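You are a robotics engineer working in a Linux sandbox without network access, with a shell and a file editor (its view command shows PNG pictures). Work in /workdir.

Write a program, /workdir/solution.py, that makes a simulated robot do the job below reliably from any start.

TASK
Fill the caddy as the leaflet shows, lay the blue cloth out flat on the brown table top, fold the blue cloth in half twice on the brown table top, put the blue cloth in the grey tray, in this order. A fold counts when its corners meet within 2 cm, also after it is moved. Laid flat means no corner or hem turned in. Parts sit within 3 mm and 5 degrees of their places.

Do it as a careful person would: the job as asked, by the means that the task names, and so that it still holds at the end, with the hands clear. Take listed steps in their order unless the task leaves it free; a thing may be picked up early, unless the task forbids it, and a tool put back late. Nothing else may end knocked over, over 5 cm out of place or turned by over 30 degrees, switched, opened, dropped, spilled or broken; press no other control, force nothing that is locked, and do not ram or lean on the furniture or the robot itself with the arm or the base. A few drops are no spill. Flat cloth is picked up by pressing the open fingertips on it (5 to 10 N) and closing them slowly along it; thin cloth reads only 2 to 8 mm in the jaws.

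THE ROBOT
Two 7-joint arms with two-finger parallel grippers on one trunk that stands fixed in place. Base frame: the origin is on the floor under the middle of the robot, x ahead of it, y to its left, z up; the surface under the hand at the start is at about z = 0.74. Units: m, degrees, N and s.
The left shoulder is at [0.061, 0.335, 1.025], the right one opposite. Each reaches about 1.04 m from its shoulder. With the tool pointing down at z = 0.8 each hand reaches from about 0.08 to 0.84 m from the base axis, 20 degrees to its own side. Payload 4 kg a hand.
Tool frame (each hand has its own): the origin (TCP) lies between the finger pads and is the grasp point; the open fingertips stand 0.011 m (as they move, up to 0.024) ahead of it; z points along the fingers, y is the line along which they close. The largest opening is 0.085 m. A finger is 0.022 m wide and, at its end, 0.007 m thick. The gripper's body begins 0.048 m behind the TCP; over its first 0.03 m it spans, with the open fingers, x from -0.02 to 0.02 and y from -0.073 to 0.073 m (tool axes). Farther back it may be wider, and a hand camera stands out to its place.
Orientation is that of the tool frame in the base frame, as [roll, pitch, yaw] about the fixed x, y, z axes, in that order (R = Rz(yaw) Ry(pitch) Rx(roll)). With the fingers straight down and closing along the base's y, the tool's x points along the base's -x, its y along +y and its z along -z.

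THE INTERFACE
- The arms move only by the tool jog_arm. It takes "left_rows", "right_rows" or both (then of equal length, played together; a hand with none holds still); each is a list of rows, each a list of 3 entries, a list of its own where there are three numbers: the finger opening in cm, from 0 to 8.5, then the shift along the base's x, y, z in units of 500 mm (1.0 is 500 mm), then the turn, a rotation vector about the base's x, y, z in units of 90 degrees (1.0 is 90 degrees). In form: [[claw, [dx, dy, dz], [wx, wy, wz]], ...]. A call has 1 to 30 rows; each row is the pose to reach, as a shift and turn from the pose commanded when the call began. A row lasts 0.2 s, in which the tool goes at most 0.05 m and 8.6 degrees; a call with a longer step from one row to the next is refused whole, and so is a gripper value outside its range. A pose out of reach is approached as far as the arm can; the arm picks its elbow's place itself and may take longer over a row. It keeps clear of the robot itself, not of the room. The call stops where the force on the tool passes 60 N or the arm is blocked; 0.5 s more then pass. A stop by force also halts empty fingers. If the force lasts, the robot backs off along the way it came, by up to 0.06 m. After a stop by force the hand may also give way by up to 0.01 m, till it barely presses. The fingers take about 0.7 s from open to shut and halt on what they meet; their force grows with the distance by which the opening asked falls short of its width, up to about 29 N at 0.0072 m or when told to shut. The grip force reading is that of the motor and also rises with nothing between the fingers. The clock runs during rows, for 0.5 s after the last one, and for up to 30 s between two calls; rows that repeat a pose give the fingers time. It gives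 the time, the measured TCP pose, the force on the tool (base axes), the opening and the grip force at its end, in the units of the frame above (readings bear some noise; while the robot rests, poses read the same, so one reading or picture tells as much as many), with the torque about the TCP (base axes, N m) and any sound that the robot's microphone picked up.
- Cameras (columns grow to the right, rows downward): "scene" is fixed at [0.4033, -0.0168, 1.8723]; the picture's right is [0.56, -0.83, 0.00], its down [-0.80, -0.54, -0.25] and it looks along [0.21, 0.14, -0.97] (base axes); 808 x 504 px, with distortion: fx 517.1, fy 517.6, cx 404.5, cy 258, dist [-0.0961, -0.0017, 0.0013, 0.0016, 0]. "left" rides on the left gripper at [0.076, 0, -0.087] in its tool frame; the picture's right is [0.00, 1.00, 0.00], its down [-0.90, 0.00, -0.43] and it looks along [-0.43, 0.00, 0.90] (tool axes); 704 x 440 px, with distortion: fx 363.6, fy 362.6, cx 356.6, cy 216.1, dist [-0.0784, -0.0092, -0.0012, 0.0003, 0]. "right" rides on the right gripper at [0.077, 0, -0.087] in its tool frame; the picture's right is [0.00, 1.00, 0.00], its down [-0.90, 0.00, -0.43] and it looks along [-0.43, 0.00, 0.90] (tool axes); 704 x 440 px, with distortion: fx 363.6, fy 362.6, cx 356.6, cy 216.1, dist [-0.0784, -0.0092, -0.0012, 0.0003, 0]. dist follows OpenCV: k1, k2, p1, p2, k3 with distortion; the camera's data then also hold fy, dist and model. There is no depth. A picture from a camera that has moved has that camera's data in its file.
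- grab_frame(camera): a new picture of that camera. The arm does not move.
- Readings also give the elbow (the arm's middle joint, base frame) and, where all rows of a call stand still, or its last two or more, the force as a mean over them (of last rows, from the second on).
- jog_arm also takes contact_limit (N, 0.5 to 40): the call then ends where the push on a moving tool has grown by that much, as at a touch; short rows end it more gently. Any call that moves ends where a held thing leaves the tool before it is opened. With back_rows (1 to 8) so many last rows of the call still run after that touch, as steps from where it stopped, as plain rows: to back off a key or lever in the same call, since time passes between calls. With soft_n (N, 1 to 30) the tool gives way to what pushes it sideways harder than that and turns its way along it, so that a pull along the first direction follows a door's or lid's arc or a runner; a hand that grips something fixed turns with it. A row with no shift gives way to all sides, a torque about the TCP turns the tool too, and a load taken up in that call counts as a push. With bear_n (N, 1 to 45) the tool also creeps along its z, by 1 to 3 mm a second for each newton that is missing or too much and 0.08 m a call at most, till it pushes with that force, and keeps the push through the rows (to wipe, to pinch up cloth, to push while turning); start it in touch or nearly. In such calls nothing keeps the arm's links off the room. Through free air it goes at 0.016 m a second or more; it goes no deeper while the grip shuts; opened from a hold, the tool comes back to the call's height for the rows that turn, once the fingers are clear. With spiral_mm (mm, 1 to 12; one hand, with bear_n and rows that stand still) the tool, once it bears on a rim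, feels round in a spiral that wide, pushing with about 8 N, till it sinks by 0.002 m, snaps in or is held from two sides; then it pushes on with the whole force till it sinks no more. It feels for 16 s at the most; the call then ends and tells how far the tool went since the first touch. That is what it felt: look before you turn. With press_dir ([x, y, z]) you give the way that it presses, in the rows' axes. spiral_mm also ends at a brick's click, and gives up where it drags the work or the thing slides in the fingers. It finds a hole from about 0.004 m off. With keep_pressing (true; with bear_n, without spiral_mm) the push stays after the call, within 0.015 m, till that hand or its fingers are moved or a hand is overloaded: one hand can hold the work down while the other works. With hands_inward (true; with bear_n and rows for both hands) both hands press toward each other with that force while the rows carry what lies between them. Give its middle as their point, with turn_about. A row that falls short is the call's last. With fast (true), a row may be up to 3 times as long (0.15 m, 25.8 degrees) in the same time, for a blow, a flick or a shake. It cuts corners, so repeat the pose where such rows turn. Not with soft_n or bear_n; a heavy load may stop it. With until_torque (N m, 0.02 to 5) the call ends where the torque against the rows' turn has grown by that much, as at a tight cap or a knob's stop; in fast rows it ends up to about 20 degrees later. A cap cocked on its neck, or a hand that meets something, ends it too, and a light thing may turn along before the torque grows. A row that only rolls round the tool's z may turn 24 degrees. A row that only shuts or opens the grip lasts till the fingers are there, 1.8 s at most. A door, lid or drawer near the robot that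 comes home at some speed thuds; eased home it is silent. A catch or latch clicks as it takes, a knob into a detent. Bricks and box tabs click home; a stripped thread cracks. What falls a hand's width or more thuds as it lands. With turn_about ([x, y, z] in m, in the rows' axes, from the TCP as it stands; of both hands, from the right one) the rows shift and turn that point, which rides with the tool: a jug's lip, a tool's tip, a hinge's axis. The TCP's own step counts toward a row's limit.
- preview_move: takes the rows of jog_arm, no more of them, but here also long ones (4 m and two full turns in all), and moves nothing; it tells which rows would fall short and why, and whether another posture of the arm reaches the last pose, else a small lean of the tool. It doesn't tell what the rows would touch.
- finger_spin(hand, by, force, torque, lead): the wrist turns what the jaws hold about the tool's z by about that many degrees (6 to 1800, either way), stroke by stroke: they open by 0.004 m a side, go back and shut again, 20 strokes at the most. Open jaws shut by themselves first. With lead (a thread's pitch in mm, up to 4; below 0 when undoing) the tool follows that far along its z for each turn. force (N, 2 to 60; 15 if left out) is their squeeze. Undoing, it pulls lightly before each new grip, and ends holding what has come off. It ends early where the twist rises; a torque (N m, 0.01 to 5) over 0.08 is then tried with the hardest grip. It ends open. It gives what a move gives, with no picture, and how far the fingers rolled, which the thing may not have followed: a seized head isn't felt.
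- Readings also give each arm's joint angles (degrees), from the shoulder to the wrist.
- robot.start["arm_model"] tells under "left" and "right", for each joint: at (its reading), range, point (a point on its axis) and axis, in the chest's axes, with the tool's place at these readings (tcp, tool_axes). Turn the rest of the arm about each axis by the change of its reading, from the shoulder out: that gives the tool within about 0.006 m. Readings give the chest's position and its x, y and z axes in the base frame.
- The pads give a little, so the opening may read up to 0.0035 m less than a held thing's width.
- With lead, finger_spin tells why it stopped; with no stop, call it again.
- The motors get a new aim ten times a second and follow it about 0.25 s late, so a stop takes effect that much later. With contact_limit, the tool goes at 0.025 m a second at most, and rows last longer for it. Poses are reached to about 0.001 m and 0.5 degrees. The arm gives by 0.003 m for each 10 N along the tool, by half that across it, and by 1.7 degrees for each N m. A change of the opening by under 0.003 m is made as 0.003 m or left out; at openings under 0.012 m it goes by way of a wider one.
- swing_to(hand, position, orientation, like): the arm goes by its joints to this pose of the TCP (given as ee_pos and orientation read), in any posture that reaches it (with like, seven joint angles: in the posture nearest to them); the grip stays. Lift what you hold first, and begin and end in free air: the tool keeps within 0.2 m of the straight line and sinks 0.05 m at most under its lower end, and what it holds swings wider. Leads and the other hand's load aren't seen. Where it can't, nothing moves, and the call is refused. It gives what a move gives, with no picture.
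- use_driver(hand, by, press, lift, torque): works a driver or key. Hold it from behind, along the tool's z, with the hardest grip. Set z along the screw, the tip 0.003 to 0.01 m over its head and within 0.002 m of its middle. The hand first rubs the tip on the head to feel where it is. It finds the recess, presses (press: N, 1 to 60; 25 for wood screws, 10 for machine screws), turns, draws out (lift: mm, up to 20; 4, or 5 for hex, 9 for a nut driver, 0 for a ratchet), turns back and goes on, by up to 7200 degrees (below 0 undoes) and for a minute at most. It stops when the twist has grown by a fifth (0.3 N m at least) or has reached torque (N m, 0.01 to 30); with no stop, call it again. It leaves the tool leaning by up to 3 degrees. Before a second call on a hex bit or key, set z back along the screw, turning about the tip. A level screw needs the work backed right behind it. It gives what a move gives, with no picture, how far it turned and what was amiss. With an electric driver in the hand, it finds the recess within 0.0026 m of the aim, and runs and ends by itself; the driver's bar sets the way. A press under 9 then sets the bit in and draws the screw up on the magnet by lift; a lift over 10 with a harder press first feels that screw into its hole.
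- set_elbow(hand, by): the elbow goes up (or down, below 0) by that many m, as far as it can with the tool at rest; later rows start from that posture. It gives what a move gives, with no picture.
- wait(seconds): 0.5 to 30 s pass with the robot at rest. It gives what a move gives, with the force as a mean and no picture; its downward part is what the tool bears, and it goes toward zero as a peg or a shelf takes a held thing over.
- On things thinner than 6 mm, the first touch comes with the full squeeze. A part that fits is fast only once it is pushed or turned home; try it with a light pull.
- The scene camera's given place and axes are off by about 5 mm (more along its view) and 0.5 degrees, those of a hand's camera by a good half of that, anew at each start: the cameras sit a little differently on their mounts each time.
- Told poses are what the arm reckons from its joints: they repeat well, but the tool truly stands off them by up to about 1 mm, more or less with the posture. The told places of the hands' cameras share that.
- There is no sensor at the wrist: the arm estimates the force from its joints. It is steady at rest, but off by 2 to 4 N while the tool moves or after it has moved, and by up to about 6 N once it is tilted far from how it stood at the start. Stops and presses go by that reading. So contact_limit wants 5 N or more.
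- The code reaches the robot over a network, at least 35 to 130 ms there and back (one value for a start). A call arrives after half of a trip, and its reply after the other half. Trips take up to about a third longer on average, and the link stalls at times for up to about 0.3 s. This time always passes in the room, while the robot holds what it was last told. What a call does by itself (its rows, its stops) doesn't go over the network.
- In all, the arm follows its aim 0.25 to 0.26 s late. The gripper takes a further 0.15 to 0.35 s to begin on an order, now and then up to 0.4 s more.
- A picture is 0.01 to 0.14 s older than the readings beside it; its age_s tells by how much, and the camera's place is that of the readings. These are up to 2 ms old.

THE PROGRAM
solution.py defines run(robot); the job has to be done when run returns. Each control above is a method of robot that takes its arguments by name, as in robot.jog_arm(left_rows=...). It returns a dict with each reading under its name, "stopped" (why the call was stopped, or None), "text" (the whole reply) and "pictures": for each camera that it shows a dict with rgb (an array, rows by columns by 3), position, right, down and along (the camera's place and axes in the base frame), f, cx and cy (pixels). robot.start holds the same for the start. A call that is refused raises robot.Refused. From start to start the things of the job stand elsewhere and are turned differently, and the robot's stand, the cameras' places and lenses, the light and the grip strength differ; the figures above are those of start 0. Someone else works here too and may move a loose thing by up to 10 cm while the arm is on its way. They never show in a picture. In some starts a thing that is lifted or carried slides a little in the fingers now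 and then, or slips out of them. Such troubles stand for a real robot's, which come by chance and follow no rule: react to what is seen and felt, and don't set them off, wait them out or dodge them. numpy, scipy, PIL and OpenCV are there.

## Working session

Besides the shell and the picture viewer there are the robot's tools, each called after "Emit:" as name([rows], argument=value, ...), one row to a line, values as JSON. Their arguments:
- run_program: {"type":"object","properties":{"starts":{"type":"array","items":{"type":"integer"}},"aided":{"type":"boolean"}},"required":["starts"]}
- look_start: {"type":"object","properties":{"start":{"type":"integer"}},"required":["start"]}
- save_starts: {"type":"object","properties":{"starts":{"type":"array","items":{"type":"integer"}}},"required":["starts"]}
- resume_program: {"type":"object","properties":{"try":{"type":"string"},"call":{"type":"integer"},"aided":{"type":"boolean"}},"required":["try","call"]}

Start 0 reads:
t: 0.0
left_ee_pos: [0.4937, 0.3872, 1.0409]
left_orientation: [-180.0, 0.1, -180.0]
left_force: [0.0, 0.0, 0.0]
left_torque: [0.0, 0.0, 0.0]
left_opening: 0.0853
left_finger_force: 0.0
left_joint angles: [16.0, 19.5, 33.6, 86.4, -11.0, 77.3, -161.5]
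left_elbow: [0.2, 0.296, 1.4199]
right_ee_pos: [0.5329, -0.1058, 0.9951]
right_orientation: [180.0, 0.1, 180.0]
right_force: [0.0, 0.0, 0.0]
right_torque: [0.0, 0.0, 0.0]
right_opening: 0.0853
right_finger_force: 0.0
right_joint angles: [6.1, 35.8, -35.3, 72.4, 20.3, 77.9, 139.5]
right_elbow: [0.302, -0.3101, 1.3681]
chest position: [0.0002, 0.0, 1.025]
chest axes: [[1.0, 0.0, 0.0], [0.0, 1.0, 0.0], [0.0, 0.0, 1.0]]
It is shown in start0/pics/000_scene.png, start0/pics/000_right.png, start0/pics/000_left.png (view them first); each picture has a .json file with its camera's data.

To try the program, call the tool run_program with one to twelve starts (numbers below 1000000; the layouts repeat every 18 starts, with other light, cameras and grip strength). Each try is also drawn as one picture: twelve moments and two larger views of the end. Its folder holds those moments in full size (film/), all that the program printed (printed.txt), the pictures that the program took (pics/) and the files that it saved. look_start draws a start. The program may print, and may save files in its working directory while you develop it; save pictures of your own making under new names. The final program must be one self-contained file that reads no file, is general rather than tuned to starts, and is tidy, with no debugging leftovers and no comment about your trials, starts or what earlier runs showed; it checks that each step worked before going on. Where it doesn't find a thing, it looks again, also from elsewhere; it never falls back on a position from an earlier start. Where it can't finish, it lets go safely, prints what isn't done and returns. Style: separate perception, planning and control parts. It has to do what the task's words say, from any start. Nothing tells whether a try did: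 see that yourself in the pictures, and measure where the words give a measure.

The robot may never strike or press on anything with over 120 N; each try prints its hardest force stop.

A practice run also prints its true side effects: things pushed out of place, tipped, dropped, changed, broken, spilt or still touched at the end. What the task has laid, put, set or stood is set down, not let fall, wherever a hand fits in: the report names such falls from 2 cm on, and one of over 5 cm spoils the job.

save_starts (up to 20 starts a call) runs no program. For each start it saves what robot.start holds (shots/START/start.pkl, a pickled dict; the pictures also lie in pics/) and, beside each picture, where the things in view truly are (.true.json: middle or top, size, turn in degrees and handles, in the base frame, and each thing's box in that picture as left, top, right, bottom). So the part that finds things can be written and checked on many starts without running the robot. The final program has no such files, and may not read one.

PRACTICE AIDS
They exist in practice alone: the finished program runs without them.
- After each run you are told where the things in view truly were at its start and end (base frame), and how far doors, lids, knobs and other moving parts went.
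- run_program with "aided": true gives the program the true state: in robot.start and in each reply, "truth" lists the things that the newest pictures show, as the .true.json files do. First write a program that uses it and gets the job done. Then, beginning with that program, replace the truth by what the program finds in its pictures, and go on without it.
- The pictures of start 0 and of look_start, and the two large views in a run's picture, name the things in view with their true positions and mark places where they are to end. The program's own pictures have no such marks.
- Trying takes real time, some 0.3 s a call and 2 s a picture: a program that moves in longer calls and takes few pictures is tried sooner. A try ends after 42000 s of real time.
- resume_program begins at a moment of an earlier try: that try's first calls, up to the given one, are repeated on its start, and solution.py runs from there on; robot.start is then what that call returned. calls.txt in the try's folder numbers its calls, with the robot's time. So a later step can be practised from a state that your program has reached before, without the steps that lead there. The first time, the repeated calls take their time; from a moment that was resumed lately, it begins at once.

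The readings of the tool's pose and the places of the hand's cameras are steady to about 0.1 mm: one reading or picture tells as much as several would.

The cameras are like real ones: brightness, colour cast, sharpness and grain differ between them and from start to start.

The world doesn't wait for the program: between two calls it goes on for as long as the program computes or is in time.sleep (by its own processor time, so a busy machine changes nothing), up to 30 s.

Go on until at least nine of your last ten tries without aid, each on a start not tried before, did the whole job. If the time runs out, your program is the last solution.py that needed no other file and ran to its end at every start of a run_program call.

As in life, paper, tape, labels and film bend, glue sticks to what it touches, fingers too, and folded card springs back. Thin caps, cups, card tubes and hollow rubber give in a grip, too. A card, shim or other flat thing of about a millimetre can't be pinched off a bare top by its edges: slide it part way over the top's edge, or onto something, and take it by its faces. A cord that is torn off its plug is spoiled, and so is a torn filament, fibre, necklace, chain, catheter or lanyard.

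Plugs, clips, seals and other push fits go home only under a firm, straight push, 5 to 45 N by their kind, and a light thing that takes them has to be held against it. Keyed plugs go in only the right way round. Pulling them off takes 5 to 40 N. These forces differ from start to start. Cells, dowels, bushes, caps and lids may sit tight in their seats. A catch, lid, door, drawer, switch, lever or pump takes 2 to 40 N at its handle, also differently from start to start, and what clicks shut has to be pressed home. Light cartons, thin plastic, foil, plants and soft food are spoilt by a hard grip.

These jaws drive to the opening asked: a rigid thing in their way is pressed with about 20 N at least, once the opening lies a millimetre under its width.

```bash
cd /workdir; ls -laR . | head -50; cat start0/pics/*.json; nproc; free -g; python3 -c "import cv2, numpy, scipy; print(cv2.__version__, numpy.__version__, scipy.__version__)"
```

```text
.:
total 16
drwxr-xr-x  4 agent agent 4096 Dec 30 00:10 .
drwxr-xr-x 22 root  root  4096 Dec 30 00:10 ..
drwxr-xr-x  2 agent agent 4096 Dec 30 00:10 pics
drwxr-xr-x  3 agent agent 4096 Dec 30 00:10 start0

./pics:
total 8
drwxr-xr-x 2 agent agent 4096 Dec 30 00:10 .
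drwxr-xr-x 4 agent agent 4096 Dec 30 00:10 ..

./start0:
total 12
drwxr-xr-x 3 agent agent 4096 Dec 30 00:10 .
drwxr-xr-x 4 agent agent 4096 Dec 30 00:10 ..
drwxr-xr-x 2 agent agent 4096 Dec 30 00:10 pics

./start0/pics:
total 1288
drwxr-xr-x 2 agent agent   4096 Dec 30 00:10 .
drwxr-xr-x 3 agent agent   4096 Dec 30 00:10 ..
-rw-r--r-- 1 agent agent    274 Jan  1  1970 000_left.json
-rw-r--r-- 1 agent agent 352701 Jan  1  1970 000_left.png
-rw-r--r-- 1 agent agent    274 Jan  1  1970 000_right.json
-rw-r--r-- 1 agent agent 360469 Jan  1  1970 000_right.png
-rw-r--r-- 1 agent agent    276 Jan  1  1970 000_scene.json
-rw-r--r-- 1 agent agent 575008 Jan  1  1970 000_scene.png
{"position": [0.4179, 0.3873, 1.1259], "right": [0.001, 1.0, 0.0012], "down": [0.9019, -0.0015, 0.4321], "along": [0.4321, 0.0007, -0.9019], "f": 363.6, "cx": 356.6, "cy": 216.1, "fy": 362.6, "dist": [-0.0784, -0.0092, -0.0012, 0.0003, 0], "model": "radial", "age_s": 0.034}{"position": [0.4562, -0.1066, 1.0821], "right": [0.0007, 1.0, 0.0013], "down": [0.9023, -0.0013, 0.431], "along": [0.431, 0.0009, -0.9023], "f": 363.6, "cx": 356.6, "cy": 216.1, "fy": 362.6, "dist": [-0.0784, -0.0092, -0.0012, 0.0003, 0], "model": "radial", "age_s": 0.036}{"position": [0.4033, -0.0168, 1.8723], "right": [0.5577, -0.83, 0.0], "down": [-0.8027, -0.5394, -0.2545], "along": [0.2112, 0.1419, -0.9671], "f": 517.1, "cx": 404.5, "cy": 258.0, "fy": 517.6, "dist": [-0.0961, -0.0017, 0.0013, 0.0016, 0], "model": "radial", "age_s": 0.028}2
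               total        used        free      shared  buff/cache   available
Mem:               3           0           3           0           0           3
Swap:              0           0           0
4.12.0 2.3.5 1.16.1
```

View /workdir/start0/pics/000_scene.png

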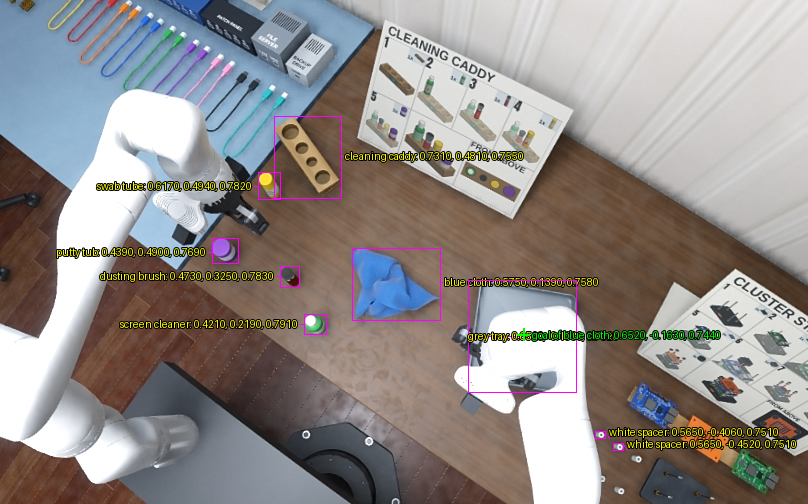

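View /workdir/start0/pics/000_right.png

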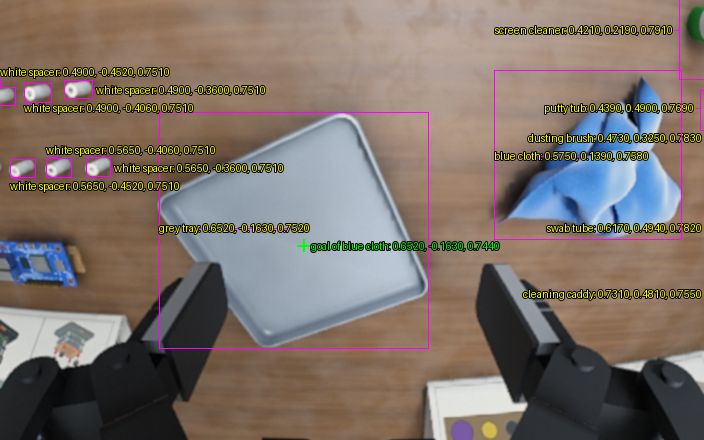

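View /workdir/start0/pics/000_left.png

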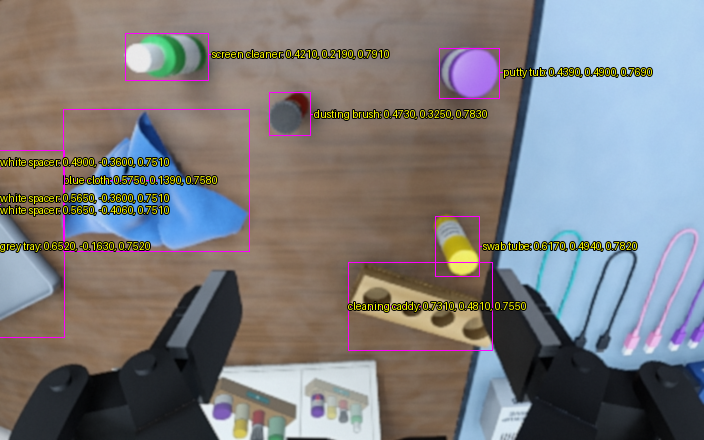

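Emit:
save_starts(starts=[0,1,2,3,4,5,6,7,8,9,10,11,12,13,14,15,16,17])

```text
shots/0: start.pkl, pics/000_scene.true.json, pics/000_right.true.json, pics/000_left.true.json
shots/1: start.pkl, pics/000_scene.true.json, pics/000_right.true.json, pics/000_left.true.json
shots/2: start.pkl, pics/000_scene.true.json, pics/000_right.true.json, pics/000_left.true.json
shots/3: start.pkl, pics/000_scene.true.json, pics/000_right.true.json, pics/000_left.true.json
shots/4: start.pkl, pics/000_scene.true.json, pics/000_right.true.json, pics/000_left.true.json
shots/5: start.pkl, pics/000_scene.true.json, pics/000_right.true.json, pics/000_left.true.json
shots/6: start.pkl, pics/000_scene.true.json, pics/000_right.true.json, pics/000_left.true.json
shots/7: start.pkl, pics/000_scene.true.json, pics/000_right.true.json, pics/000_left.true.json
shots/8: start.pkl, pics/000_scene.true.json, pics/000_right.true.json, pics/000_left.true.json
shots/9: start.pkl, pics/000_scene.true.json, pics/000_right.true.json, pics/000_left.true.json
shots/10: start.pkl, pics/000_scene.true.json, pics/000_right.true.json, pics/000_left.true.json
shots/11: start.pkl, pics/000_scene.true.json, pics/000_right.true.json, pics/000_left.true.json
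shots/12: start.pkl, pics/000_scene.true.json, pics/000_right.true.json, pics/000_left.true.json
shots/13: start.pkl, pics/000_scene.true.json, pics/000_right.true.json, pics/000_left.true.json
shots/14: start.pkl, pics/000_scene.true.json, pics/000_right.true.json, pics/000_left.true.json
shots/15: start.pkl, pics/000_scene.true.json, pics/000_right.true.json, pics/000_left.true.json
shots/16: start.pkl, pics/000_scene.true.json, pics/000_right.true.json, pics/000_left.true.json
shots/17: start.pkl, pics/000_scene.true.json, pics/000_right.true.json, pics/000_left.true.json
```

```bash
cd /workdir; ls shots/0 shots/0/pics; cat shots/0/pics/000_scene.true.json; python3 -c "
import pickle
d=pickle.load(open('shots/0/start.pkl','rb'))
for k,v in d.items():
    if k=='pictures':
        for c,p in v.items(): print(c,{a:(b if a!='rgb' else b.shape) for a,b in p.items()})
    else: print(k,v)
"
```

```text
shots/0:
pics
start.pkl

shots/0/pics:
000_left.json
000_left.png
000_left.true.json
000_right.json
000_right.png
000_right.true.json
000_scene.json
000_scene.png
000_scene.true.json
{"time_s": 0.0, "things": [{"name": "cleaning caddy", "centre": [0.731, 0.481, 0.755], "size": [0.204, 0.056, 0.03], "yaw": 69.0, "tilt": 0, "foot_top_z": [0.74, 0.77], "box": [274, 116, 341, 198]}, {"name": "screen cleaner", "centre": [0.421, 0.219, 0.791], "size": [0.034, 0.034, 0.102], "yaw": 99.0, "tilt": 0, "foot_top_z": [0.74, 0.842], "box": [304, 314, 326, 334]}, {"name": "dusting brush", "centre": [0.473, 0.325, 0.783], "size": [0.029, 0.029, 0.087], "yaw": 155.0, "tilt": 0, "foot_top_z": [0.74, 0.827], "box": [280, 266, 299, 287]}, {"name": "swab tube", "centre": [0.617, 0.494, 0.782], "size": [0.03, 0.03, 0.084], "yaw": -68.0, "tilt": 0, "foot_top_z": [0.74, 0.824], "box": [258, 172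, 280, 199]}, {"name": "putty tub", "centre": [0.439, 0.49, 0.769], "size": [0.041, 0.041, 0.058], "yaw": 89.0, "tilt": 0, "foot_top_z": [0.74, 0.798], "box": [212, 238, 238, 263]}, {"name": "blue cloth", "centre": [0.575, 0.139, 0.758], "corners": [[0.476, 0.161, 0.745], [0.619, 0.032, 0.77], [0.639, 0.161, 0.758], [0.6, 0.256, 0.741]], "top_z": 0.794, "own_corners": [[0.476, 0.161, 0.745], [0.53, 0.139, 0.741], [0.619, 0.032, 0.77], [0.6, 0.256, 0.741]], "lies_open": 0.22, "box": [352, 248, 440, 320]}, {"name": "brown table top", "top": [0.74, -0.18, 0.74], "size": [1.47, 0.79], "yaw": -90.0}, {"name": "cloth tray", "top": [0.652, -0.163, 0.744], "size": [0.209, 0.209], "yaw": -66.0}, {"name": "grey tray", "centre": [0.652, -0.163, 0.752], "size": [0.215, 0.215, 0.024], "yaw": -66.0, "tilt": 0, "foot_top_z": [0.74, 0.764], "box": [468, 280, 576, 392]}, {"name": "white spacer", "centre": [0.565, -0.36, 0.751], "size": [0.012, 0.012, 0.022], "yaw": -90.0, "tilt": 0, "foot_top_z": [0.74, 0.762]}, {"name": "white spacer", "centre": [0.49, -0.36, 0.751], "size": [0.012, 0.012, 0.022], "yaw": -90.0, "tilt": 0, "foot_top_z": [0.74, 0.762]}, {"name": "white spacer", "centre": [0.565, -0.406, 0.751], "size": [0.012, 0.012, 0.022], "yaw": -90.0, "tilt": 0, "foot_top_z": [0.74, 0.762], "box": [595, 431, 605, 438]}, {"name": "white spacer", "centre": [0.49, -0.406, 0.751], "size": [0.012, 0.012, 0.022], "yaw": -90.0, "tilt": 0, "foot_top_z": [0.74, 0.762]}, {"name": "white spacer", "centre": [0.565, -0.452, 0.751], "size": [0.012, 0.012, 0.022], "yaw": -90.0, "tilt": 0, "foot_top_z": [0.74, 0.762], "box": [613, 443, 623, 450]}, {"name": "white spacer", "centre": [0.49, -0.452, 0.751], "size": [0.012, 0.012, 0.022], "yaw": -90.0, "tilt": 0, "foot_top_z": [0.74, 0.762]}]}stopped None
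text t: 0.0
left_ee_pos: [0.4937, 0.3872, 1.0409]
left_orientation: [-180.0, 0.1, -180.0]
left_force: [0.0, 0.0, 0.0]
left_torque: [0.0, 0.0, 0.0]
left_opening: 0.0853
left_finger_force: 0.0
left_joint angles: [16.0, 19.5, 33.6, 86.4, -11.0, 77.3, -161.5]
left_elbow: [0.2, 0.296, 1.4199]
right_ee_pos: [0.5329, -0.1058, 0.9951]
right_orientation: [180.0, 0.1, 180.0]
right_force: [0.0, 0.0, 0.0]
right_torque: [0.0, 0.0, 0.0]
right_opening: 0.0853
right_finger_force: 0.0
right_joint angles: [6.1, 35.8, -35.3, 72.4, 20.3, 77.9, 139.5]
right_elbow: [0.302, -0.3101, 1.3681]
chest position: [0.0002, 0.0, 1.025]
chest axes: [[1.0, 0.0, 0.0], [0.0, 1.0, 0.0], [0.0, 0.0, 1.0]]
t 0.0
left_ee_pos [0.4937, 0.3872, 1.0409]
left_orientation [-180.0, 0.1, -180.0]
left_force [0.0, 0.0, 0.0]
left_torque [0.0, 0.0, 0.0]
left_opening 0.0853
left_finger_force 0.0
left_joint angles [16.0, 19.5, 33.6, 86.4, -11.0, 77.3, -161.5]
left_elbow [0.2, 0.296, 1.4199]
right_ee_pos [0.5329, -0.1058, 0.9951]
right_orientation [180.0, 0.1, 180.0]
right_force [0.0, 0.0, 0.0]
right_torque [0.0, 0.0, 0.0]
right_opening 0.0853
right_finger_force 0.0
right_joint angles [6.1, 35.8, -35.3, 72.4, 20.3, 77.9, 139.5]
right_elbow [0.302, -0.3101, 1.3681]
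chest position [0.0002, 0.0, 1.025]
chest axes [[1.0, 0.0, 0.0], [0.0, 1.0, 0.0], [0.0, 0.0, 1.0]]
scene {'position': array([ 0.4033, -0.0168,  1.8723]), 'right': array([ 0.5577, -0.83  ,  0.    ]), 'down': array([-0.8027, -0.5394, -0.2545]), 'along': array([ 0.2112,  0.1419, -0.9671]), 'f': 517.1, 'cx': 404.5, 'cy': 258.0, 'fy': 517.6, 'dist': array([-0.0961, -0.0017,  0.0013,  0.0016,  0.    ]), 'model': 'radial', 'age_s': 0.028, 'rgb': (504, 808, 3)}
right {'position': array([ 0.4562, -0.1066,  1.0821]), 'right': array([7.0e-04, 1.0e+00, 1.3e-03]), 'down': array([ 0.9023, -0.0013,  0.431 ]), 'along': array([ 4.310e-01,  9.000e-04, -9.023e-01]), 'f': 363.6, 'cx': 356.6, 'cy': 216.1, 'fy': 362.6, 'dist': array([-0.0784, -0.0092, -0.0012,  0.0003,  0.    ]), 'model': 'radial', 'age_s': 0.036, 'rgb': (440, 704, 3)}
left {'position': array([0.4179, 0.3873, 1.1259]), 'right': array([0.001 , 1.    , 0.0012]), 'down': array([ 0.9019, -0.0015,  0.4321]), 'along': array([ 4.321e-01,  7.000e-04, -9.019e-01]), 'f': 363.6, 'cx': 356.6, 'cy': 216.1, 'fy': 362.6, 'dist': array([-0.0784, -0.0092, -0.0012,  0.0003,  0.    ]), 'model': 'radial', 'age_s': 0.034, 'rgb': (440, 704, 3)}
arm_model {'left': {'at': [16.01, 19.54, 33.6, 86.37, -10.96, 77.28, -161.49], 'range': [[-175.0, 175.0], [-126.0, 126.0], [-175.0, 175.0], [2.0, 145.0], [-175.0, 175.0], [-117.0, 117.0], [-175.0, 175.0]], 'point': [[0.06, 0.33, -0.1284], [0.0615, 0.3352, 0.0], [0.1309, 0.3219, 0.1983], [0.2002, 0.2965, 0.3954], [0.3949, 0.3548, 0.3486], [0.493, 0.3874, 0.3255], [0.4934, 0.3872, 0.1581]], 'axis': [[0.0, 0.0, -1.0], [0.2758, 0.9612, 0.0], [0.3215, -0.0923, 0.9424], [-0.2715, 0.9445, 0.1851], [0.9257, 0.3089, -0.2184], [-0.3166, 0.9486, -0.0006], [0.0019, 0.0, -1.0]], 'slides': [False, False, False, False, False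, False, False], 'tcp': [0.4937, 0.3872, 0.016], 'tool_axes': [[-1.0, 0.0008, -0.0019], [0.0008, 1.0, 0.0], [0.0019, 0.0, -1.0]]}, 'right': {'at': [6.15, 35.81, -35.35, 72.36, 20.29, 77.88, 139.51], 'range': [[-175.0, 175.0], [-126.0, 126.0], [-175.0, 175.0], [2.0, 145.0], [-175.0, 175.0], [-117.0, 117.0], [-175.0, 175.0]], 'point': [[0.06, -0.33, -0.1284], [0.0606, -0.3353, 0.0], [0.1836, -0.3285, 0.1706], [0.3025, -0.3105, 0.3434], [0.454, -0.1733, 0.302], [0.5327, -0.106, 0.2798], [0.5328, -0.1058, 0.1124]], 'axis': [[0.0, 0.0, 1.0], [-0.1071, 0.9943, 0.0], [-0.5817, -0.0626, -0.811], [-0.5538, 0.7607, 0.3385], [-0.744, -0.6347, 0.2091], [-0.6491, 0.7607, -0.0006], [-0.001, -0.0001, 1.0]], 'slides': [False, False, False, False, False, False, False], 'tcp': [0.5329, -0.1058, -0.0297], 'tool_axes': [[-1.0, 0.0002, -0.001], [0.0002, 1.0, 0.0001], [0.001, 0.0001, -1.0]]}}
```

```bash
cd /workdir; mkdir -p tmp; python3 -c "
import cv2, numpy as np
for g in range(3):
    ims=[]
    for s in range(g*6,g*6+6):
        im=cv2.imread(f'shots/{s}/pics/000_scene.png'); cv2.putText(im,str(s),(10,30),0,1,(0,0,255),2); ims.append(im)
    cv2.imwrite(f'tmp/m{g}.png',np.vstack([np.hstack(ims[i:i+2]) for i in (0,2,4)]))
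"
```

```text
(no output)
```

View /workdir/tmp/m0.png

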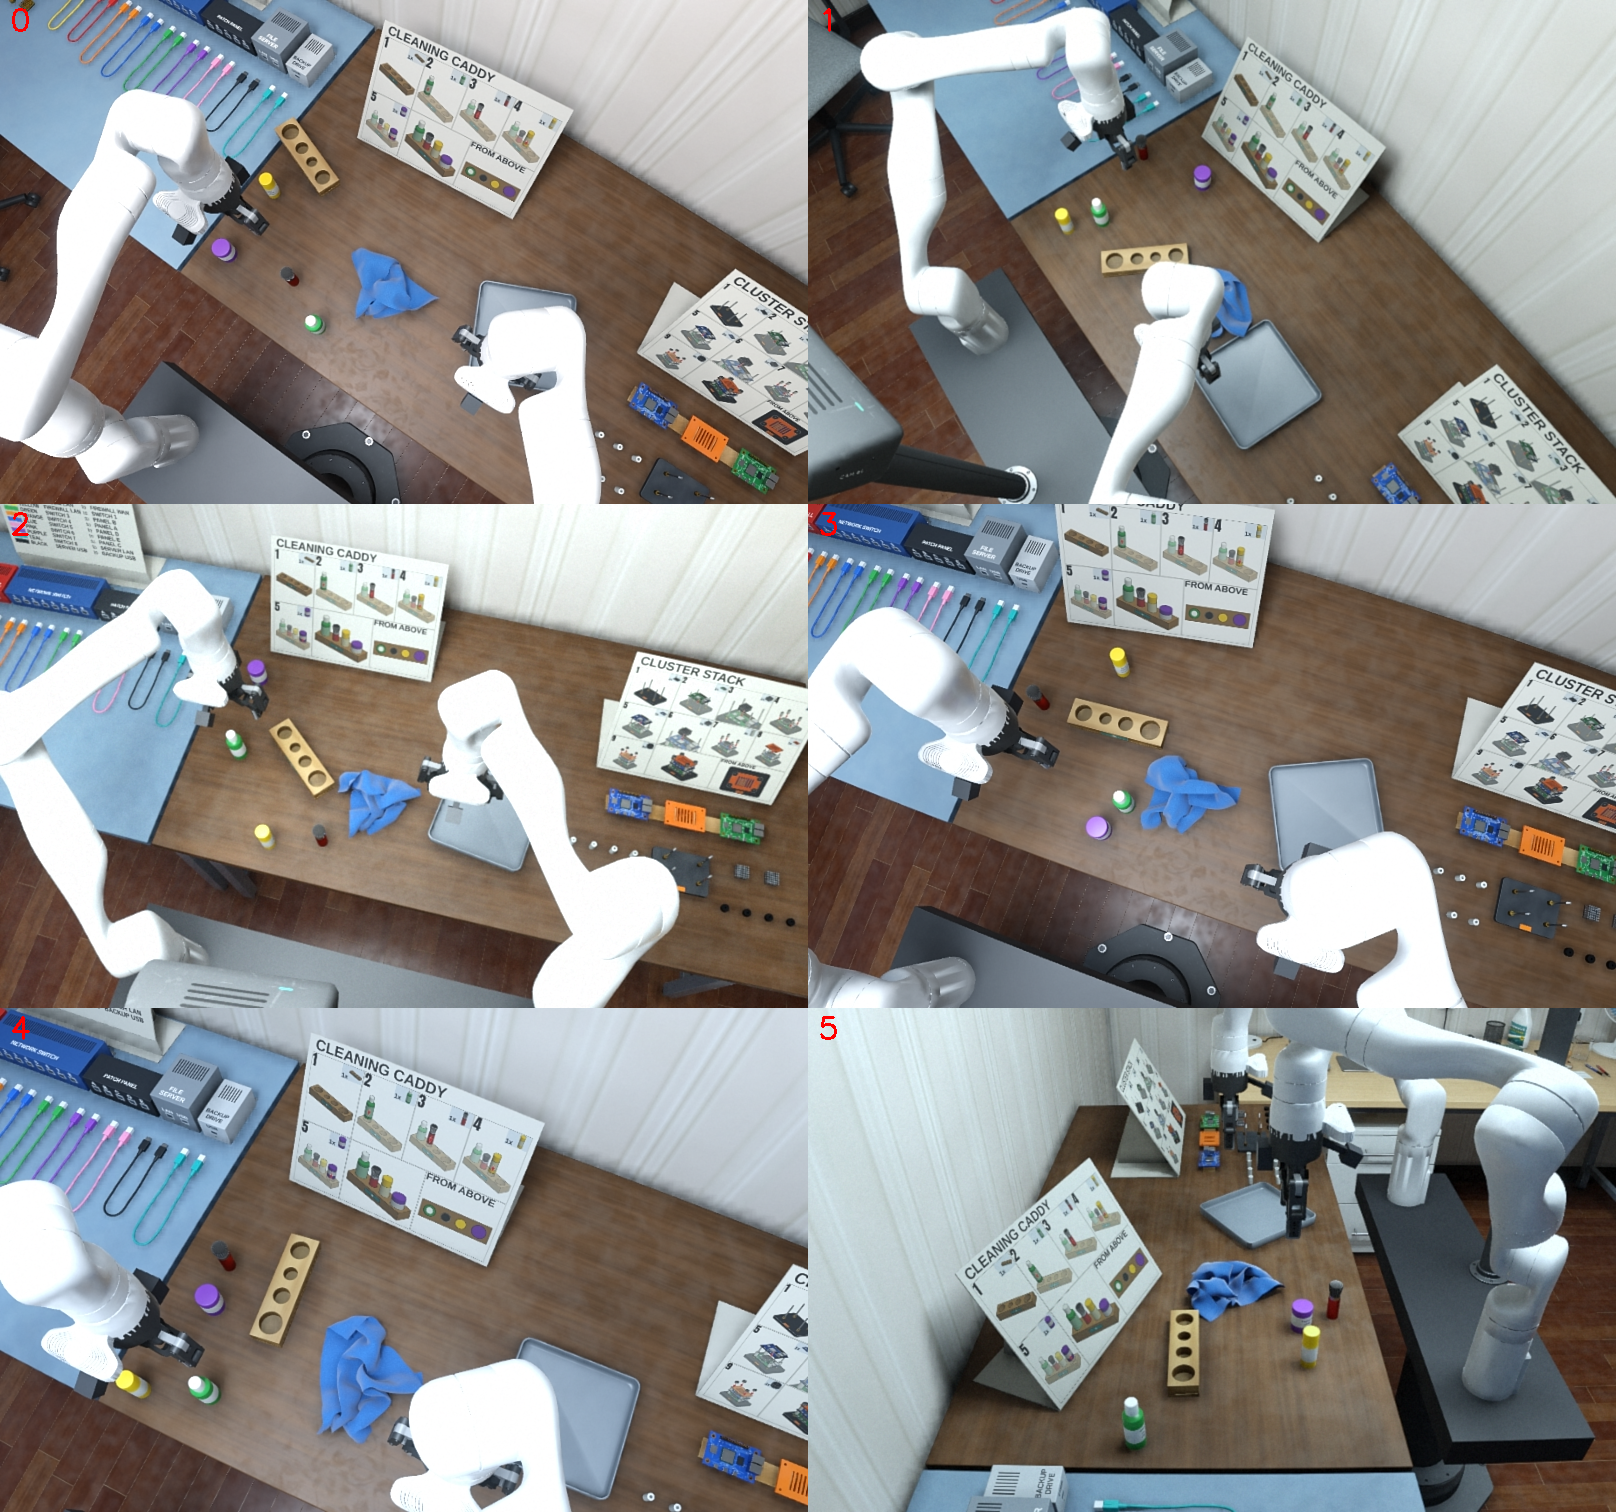

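View /workdir/tmp/m1.png

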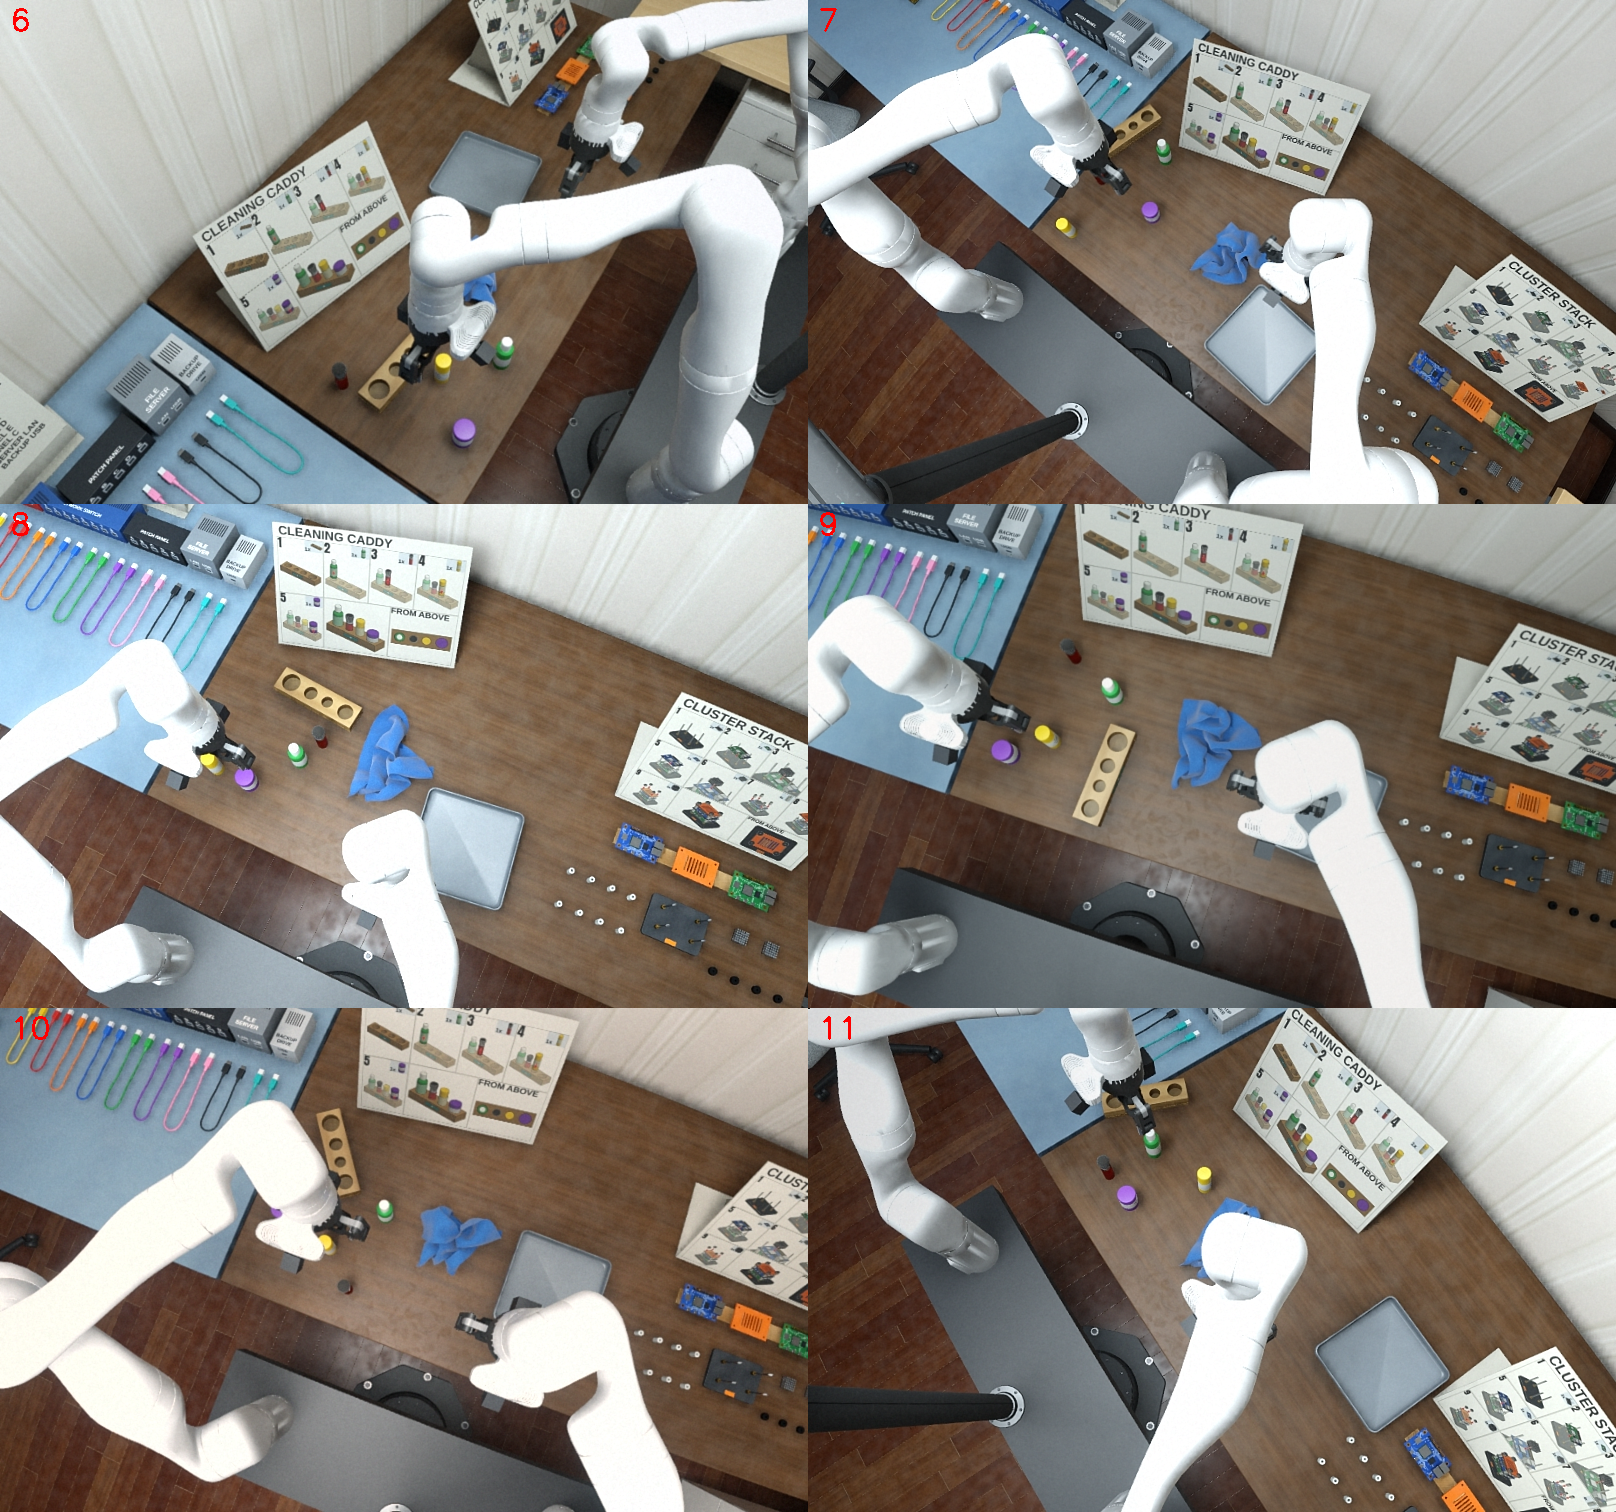

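View /workdir/tmp/m2.png

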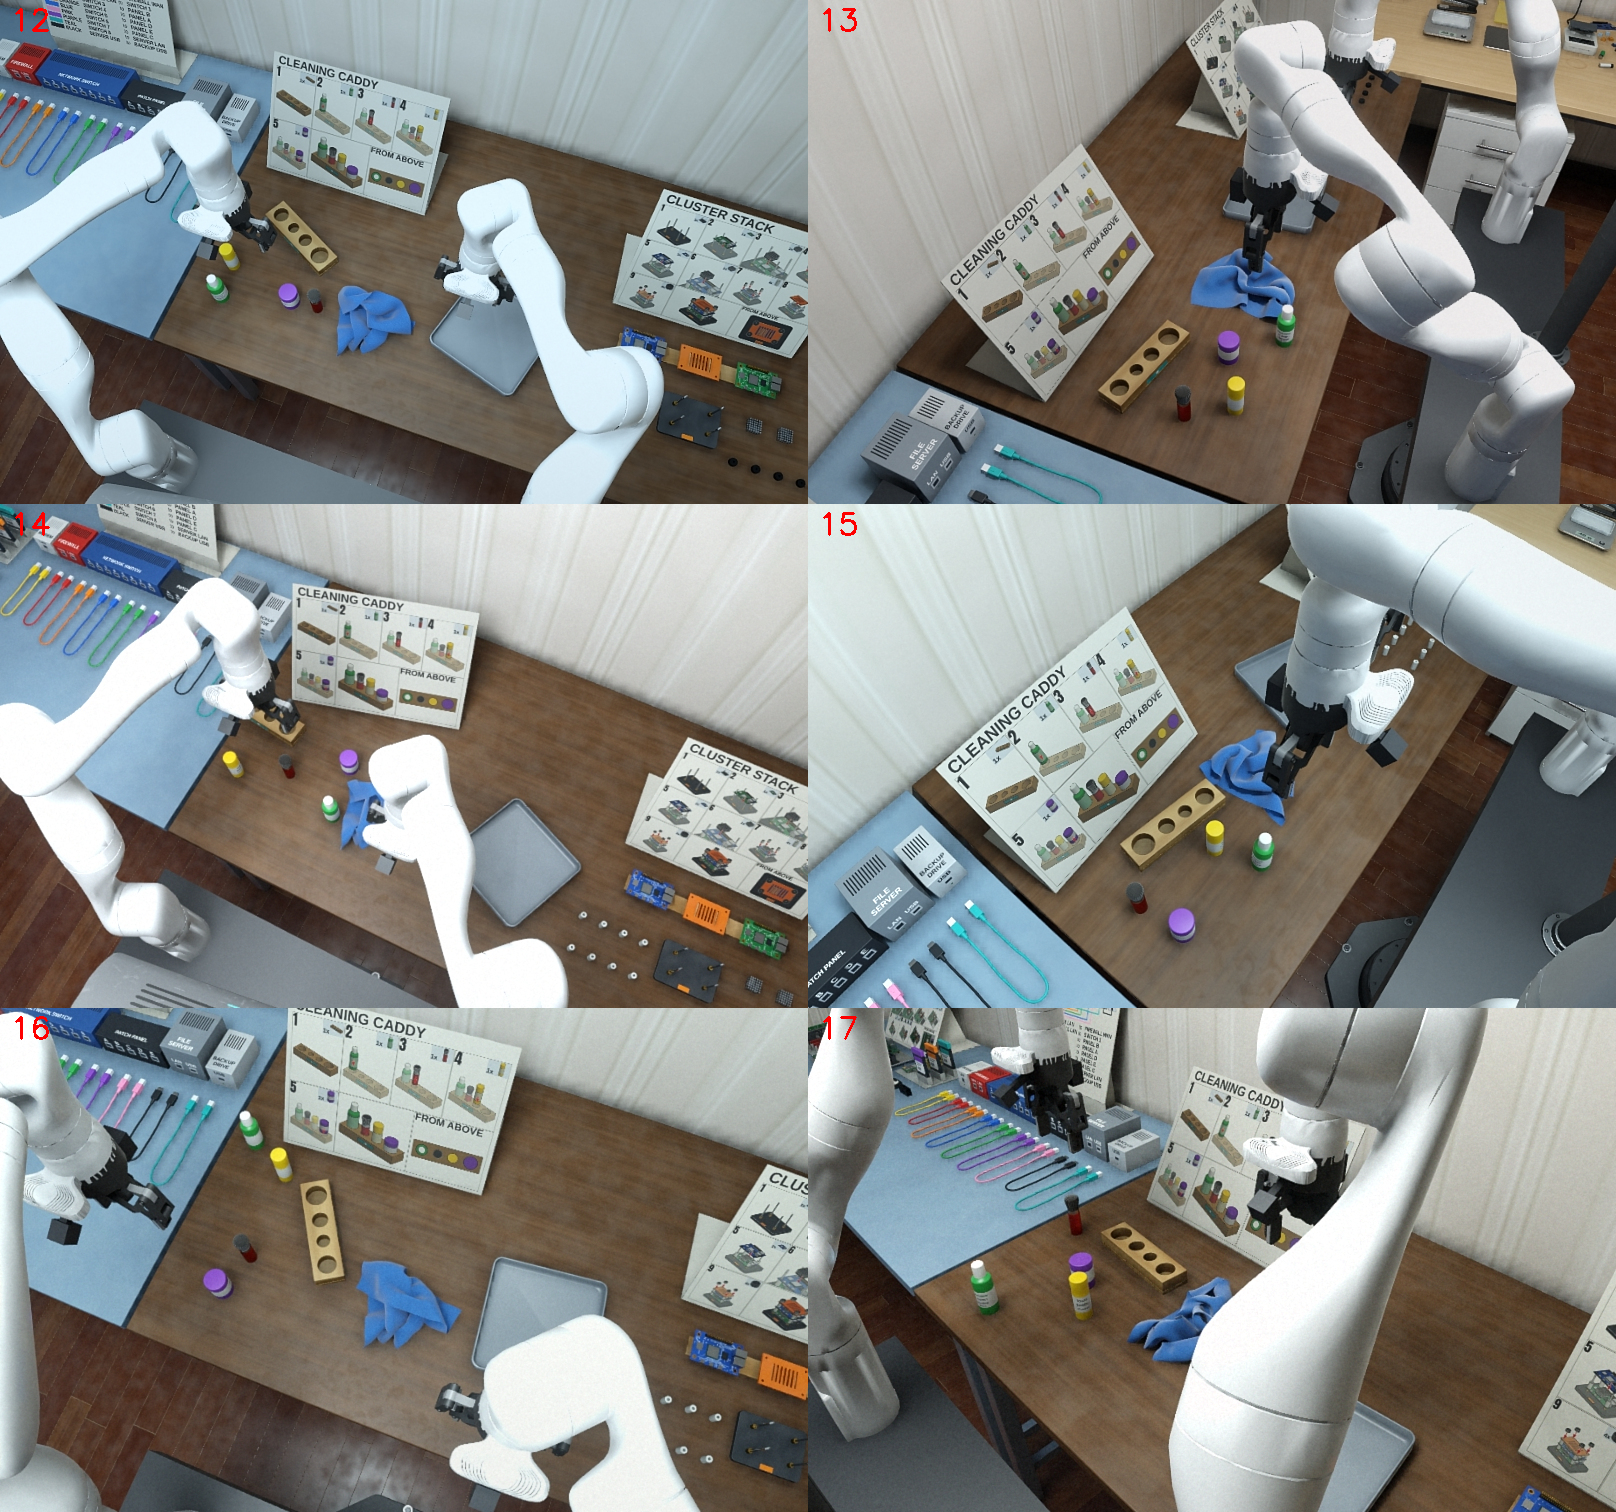

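```bash
cd /workdir; python3 -c "
import json,pickle,numpy as np
for s in range(18):
    T={}
    for c in ('scene','left','right'):
        for t in json.load(open(f'shots/{s}/pics/000_{c}.true.json'))['things']: T[t['name']]=t
    d=pickle.load(open(f'shots/{s}/start.pkl','rb'))
    p=d['pictures']['scene']
    print(s,'cam',p['position'].round(2),p['f'],'L',d['left_ee_pos'],'R',d['right_ee_pos'])
    o=''
    for n in ('cleaning caddy','screen cleaner','dusting brush','swab tube','putty tub','grey tray'):
        t=T.get(n)
        o+=f' {n[:5]} '+(f\"{t['centre'][0]:.3f},{t['centre'][1]:.3f}\"+(f\",{t['yaw']:.0f}\" if n[0] in 'cg' else '') if t else 'None')
    print('  ',o)
    t=T['blue cloth'];print('   cloth',t['centre'],t['top_z'],t['lies_open'],'table',T['brown table top']['top'],T['brown table top']['yaw'], 'tray',T['grey tray']['size'][0],'caddy',T['cleaning caddy']['size'])
"
```

```text
0 cam [ 0.4  -0.02  1.87] 517.1 L [0.4937, 0.3872, 1.0409] R [0.5329, -0.1058, 0.9951]
    clean 0.731,0.481,69 scree 0.421,0.219 dusti 0.473,0.325 swab  0.617,0.494 putty 0.439,0.490 grey  0.652,-0.163,-66
   cloth [0.575, 0.139, 0.758] 0.794 0.22 table [0.74, -0.18, 0.74] -90.0 tray 0.215 caddy [0.204, 0.056, 0.03]
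1 cam [ 0.23 -0.29  2.09] 609.2 L [0.4939, 0.3866, 1.0408] R [0.3737, -0.045, 1.0318]
    clean 0.453,0.263,150 scree 0.430,0.419 dusti 0.617,0.515 swab  0.350,0.451 putty 0.691,0.357 grey  0.484,-0.122,-94
   cloth [0.502, 0.073, 0.756] 0.787 0.3 table [0.64, -0.18, 0.74] -90.0 tray 0.215 caddy [0.204, 0.056, 0.03]
2 cam [-0.   -0.14  2.11] 640.6 L [0.5106, 0.3058, 1.0597] R [0.4378, -0.1416, 1.066]
    clean 0.568,0.234,-131 scree 0.552,0.385 dusti 0.387,0.131 swab  0.356,0.247 putty 0.760,0.407 grey  0.535,-0.213,-99
   cloth [0.506, 0.041, 0.759] 0.801 0.21 table [0.69, -0.23, 0.74] -90.0 tray 0.215 caddy [0.204, 0.056, 0.03]
3 cam [ 0.37 -0.09  1.78] 516.4 L [0.4841, 0.2465, 1.0473] R [0.4176, -0.1926, 1.0703]
    clean 0.648,0.203,-86 scree 0.494,0.127 dusti 0.640,0.375 swab  0.768,0.241 putty 0.430,0.156 grey  0.603,-0.261,-66
   cloth [0.553, 0.022, 0.76] 0.805 0.22 table [0.74, -0.28, 0.74] -90.0 tray 0.215 caddy [0.204, 0.056, 0.03]
4 cam [ 0.36 -0.05  1.83] 640.6 L [0.4424, 0.3165, 1.0501] R [0.4536, -0.0762, 1.0643]
    clean 0.654,0.294,-174 scree 0.432,0.329 dusti 0.657,0.417 swab  0.390,0.444 putty 0.577,0.405 grey  0.635,-0.237,-89
   cloth [0.551, 0.102, 0.755] 0.795 0.3 table [0.74, -0.23, 0.74] -90.0 tray 0.215 caddy [0.204, 0.056, 0.03]
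5 cam [0.55 1.13 1.62] 640.6 L [0.445, 0.3125, 1.0938] R [0.5305, -0.1178, 1.0232]
    clean 0.619,0.257,92 scree 0.692,0.459 dusti 0.321,0.142 swab  0.386,0.277 putty 0.389,0.176 grey  0.456,-0.233,-55
   cloth [0.53, 0.057, 0.759] 0.802 0.26 table [0.64, -0.23, 0.74] -90.0 tray 0.215 caddy [0.204, 0.056, 0.03]
6 cam [0.29 0.79 1.95] 636.0 L [0.4889, 0.4293, 1.0276] R [0.4581, -0.0423, 0.994]
    clean 0.583,0.378,85 scree 0.423,0.256 dusti 0.661,0.474 swab  0.506,0.349 putty 0.406,0.433 grey  0.692,-0.145,-83
   cloth [0.585, 0.12, 0.756] 0.798 0.23 table [0.74, -0.18, 0.74] -90.0 tray 0.215 caddy [0.204, 0.056, 0.03]
7 cam [ 0.28 -0.19  1.84] 437.3 L [0.4177, 0.1918, 1.0747] R [0.5048, -0.2009, 0.9926]
    clean 0.610,0.381,165 scree 0.619,0.248 dusti 0.464,0.347 swab  0.304,0.314 putty 0.471,0.171 grey  0.382,-0.258,-96
   cloth [0.506, -0.061, 0.761] 0.806 0.23 table [0.64, -0.33, 0.74] -90.0 tray 0.215 caddy [0.204, 0.056, 0.03]
8 cam [ 0.27 -0.1   2.11] 640.6 L [0.4398, 0.3183, 1.0651] R [0.3743, -0.0354, 1.0284]
    clean 0.697,0.301,84 scree 0.551,0.275 dusti 0.609,0.248 swab  0.459,0.438 putty 0.460,0.356 grey  0.518,-0.133,-83
   cloth [0.619, 0.092, 0.756] 0.793 0.28 table [0.74, -0.18, 0.74] -90.0 tray 0.215 caddy [0.204, 0.056, 0.03]
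9 cam [ 0.38 -0.15  1.83] 537.5 L [0.4878, 0.2405, 1.0246] R [0.4974, -0.2182, 1.0024]
    clean 0.477,0.101,-3 scree 0.642,0.138 dusti 0.699,0.250 swab  0.513,0.232 putty 0.459,0.310 grey  0.543,-0.339,-96
   cloth [0.6, -0.079, 0.756] 0.793 0.26 table [0.74, -0.33, 0.74] -90.0 tray 0.215 caddy [0.204, 0.056, 0.03]
10 cam [0.33 0.13 1.83] 491.6 L [0.4492, 0.3073, 1.064] R [0.3762, -0.0105, 1.0752]
    clean 0.657,0.415,35 scree 0.562,0.261 dusti 0.376,0.280 swab  0.447,0.351 putty 0.484,0.475 grey  0.534,-0.145,-90
   cloth [0.568, 0.105, 0.76] 0.816 0.19 table [0.69, -0.18, 0.74] -90.0 tray 0.215 caddy [0.204, 0.056, 0.03]
11 cam [ 0.32 -0.23  1.93] 546.8 L [0.478, 0.2583, 1.0673] R [0.4393, -0.1348, 1.0778]
    clean 0.578,0.442,157 scree 0.525,0.315 dusti 0.406,0.325 swab  0.574,0.174 putty 0.410,0.239 grey  NoneTraceback (most recent call last):
  File "<string>", line 15, in <module>
    t=T['blue cloth'];print('   cloth',t['centre'],t['top_z'],t['lies_open'],'table',T['brown table top']['top'],T['brown table top']['yaw'], 'tray',T['grey tray']['size'][0],'caddy',T['cleaning caddy']['size'])
                                                                                                                                                     ~^^^^^^^^^^^^^
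KeyError: 'grey tray'
```

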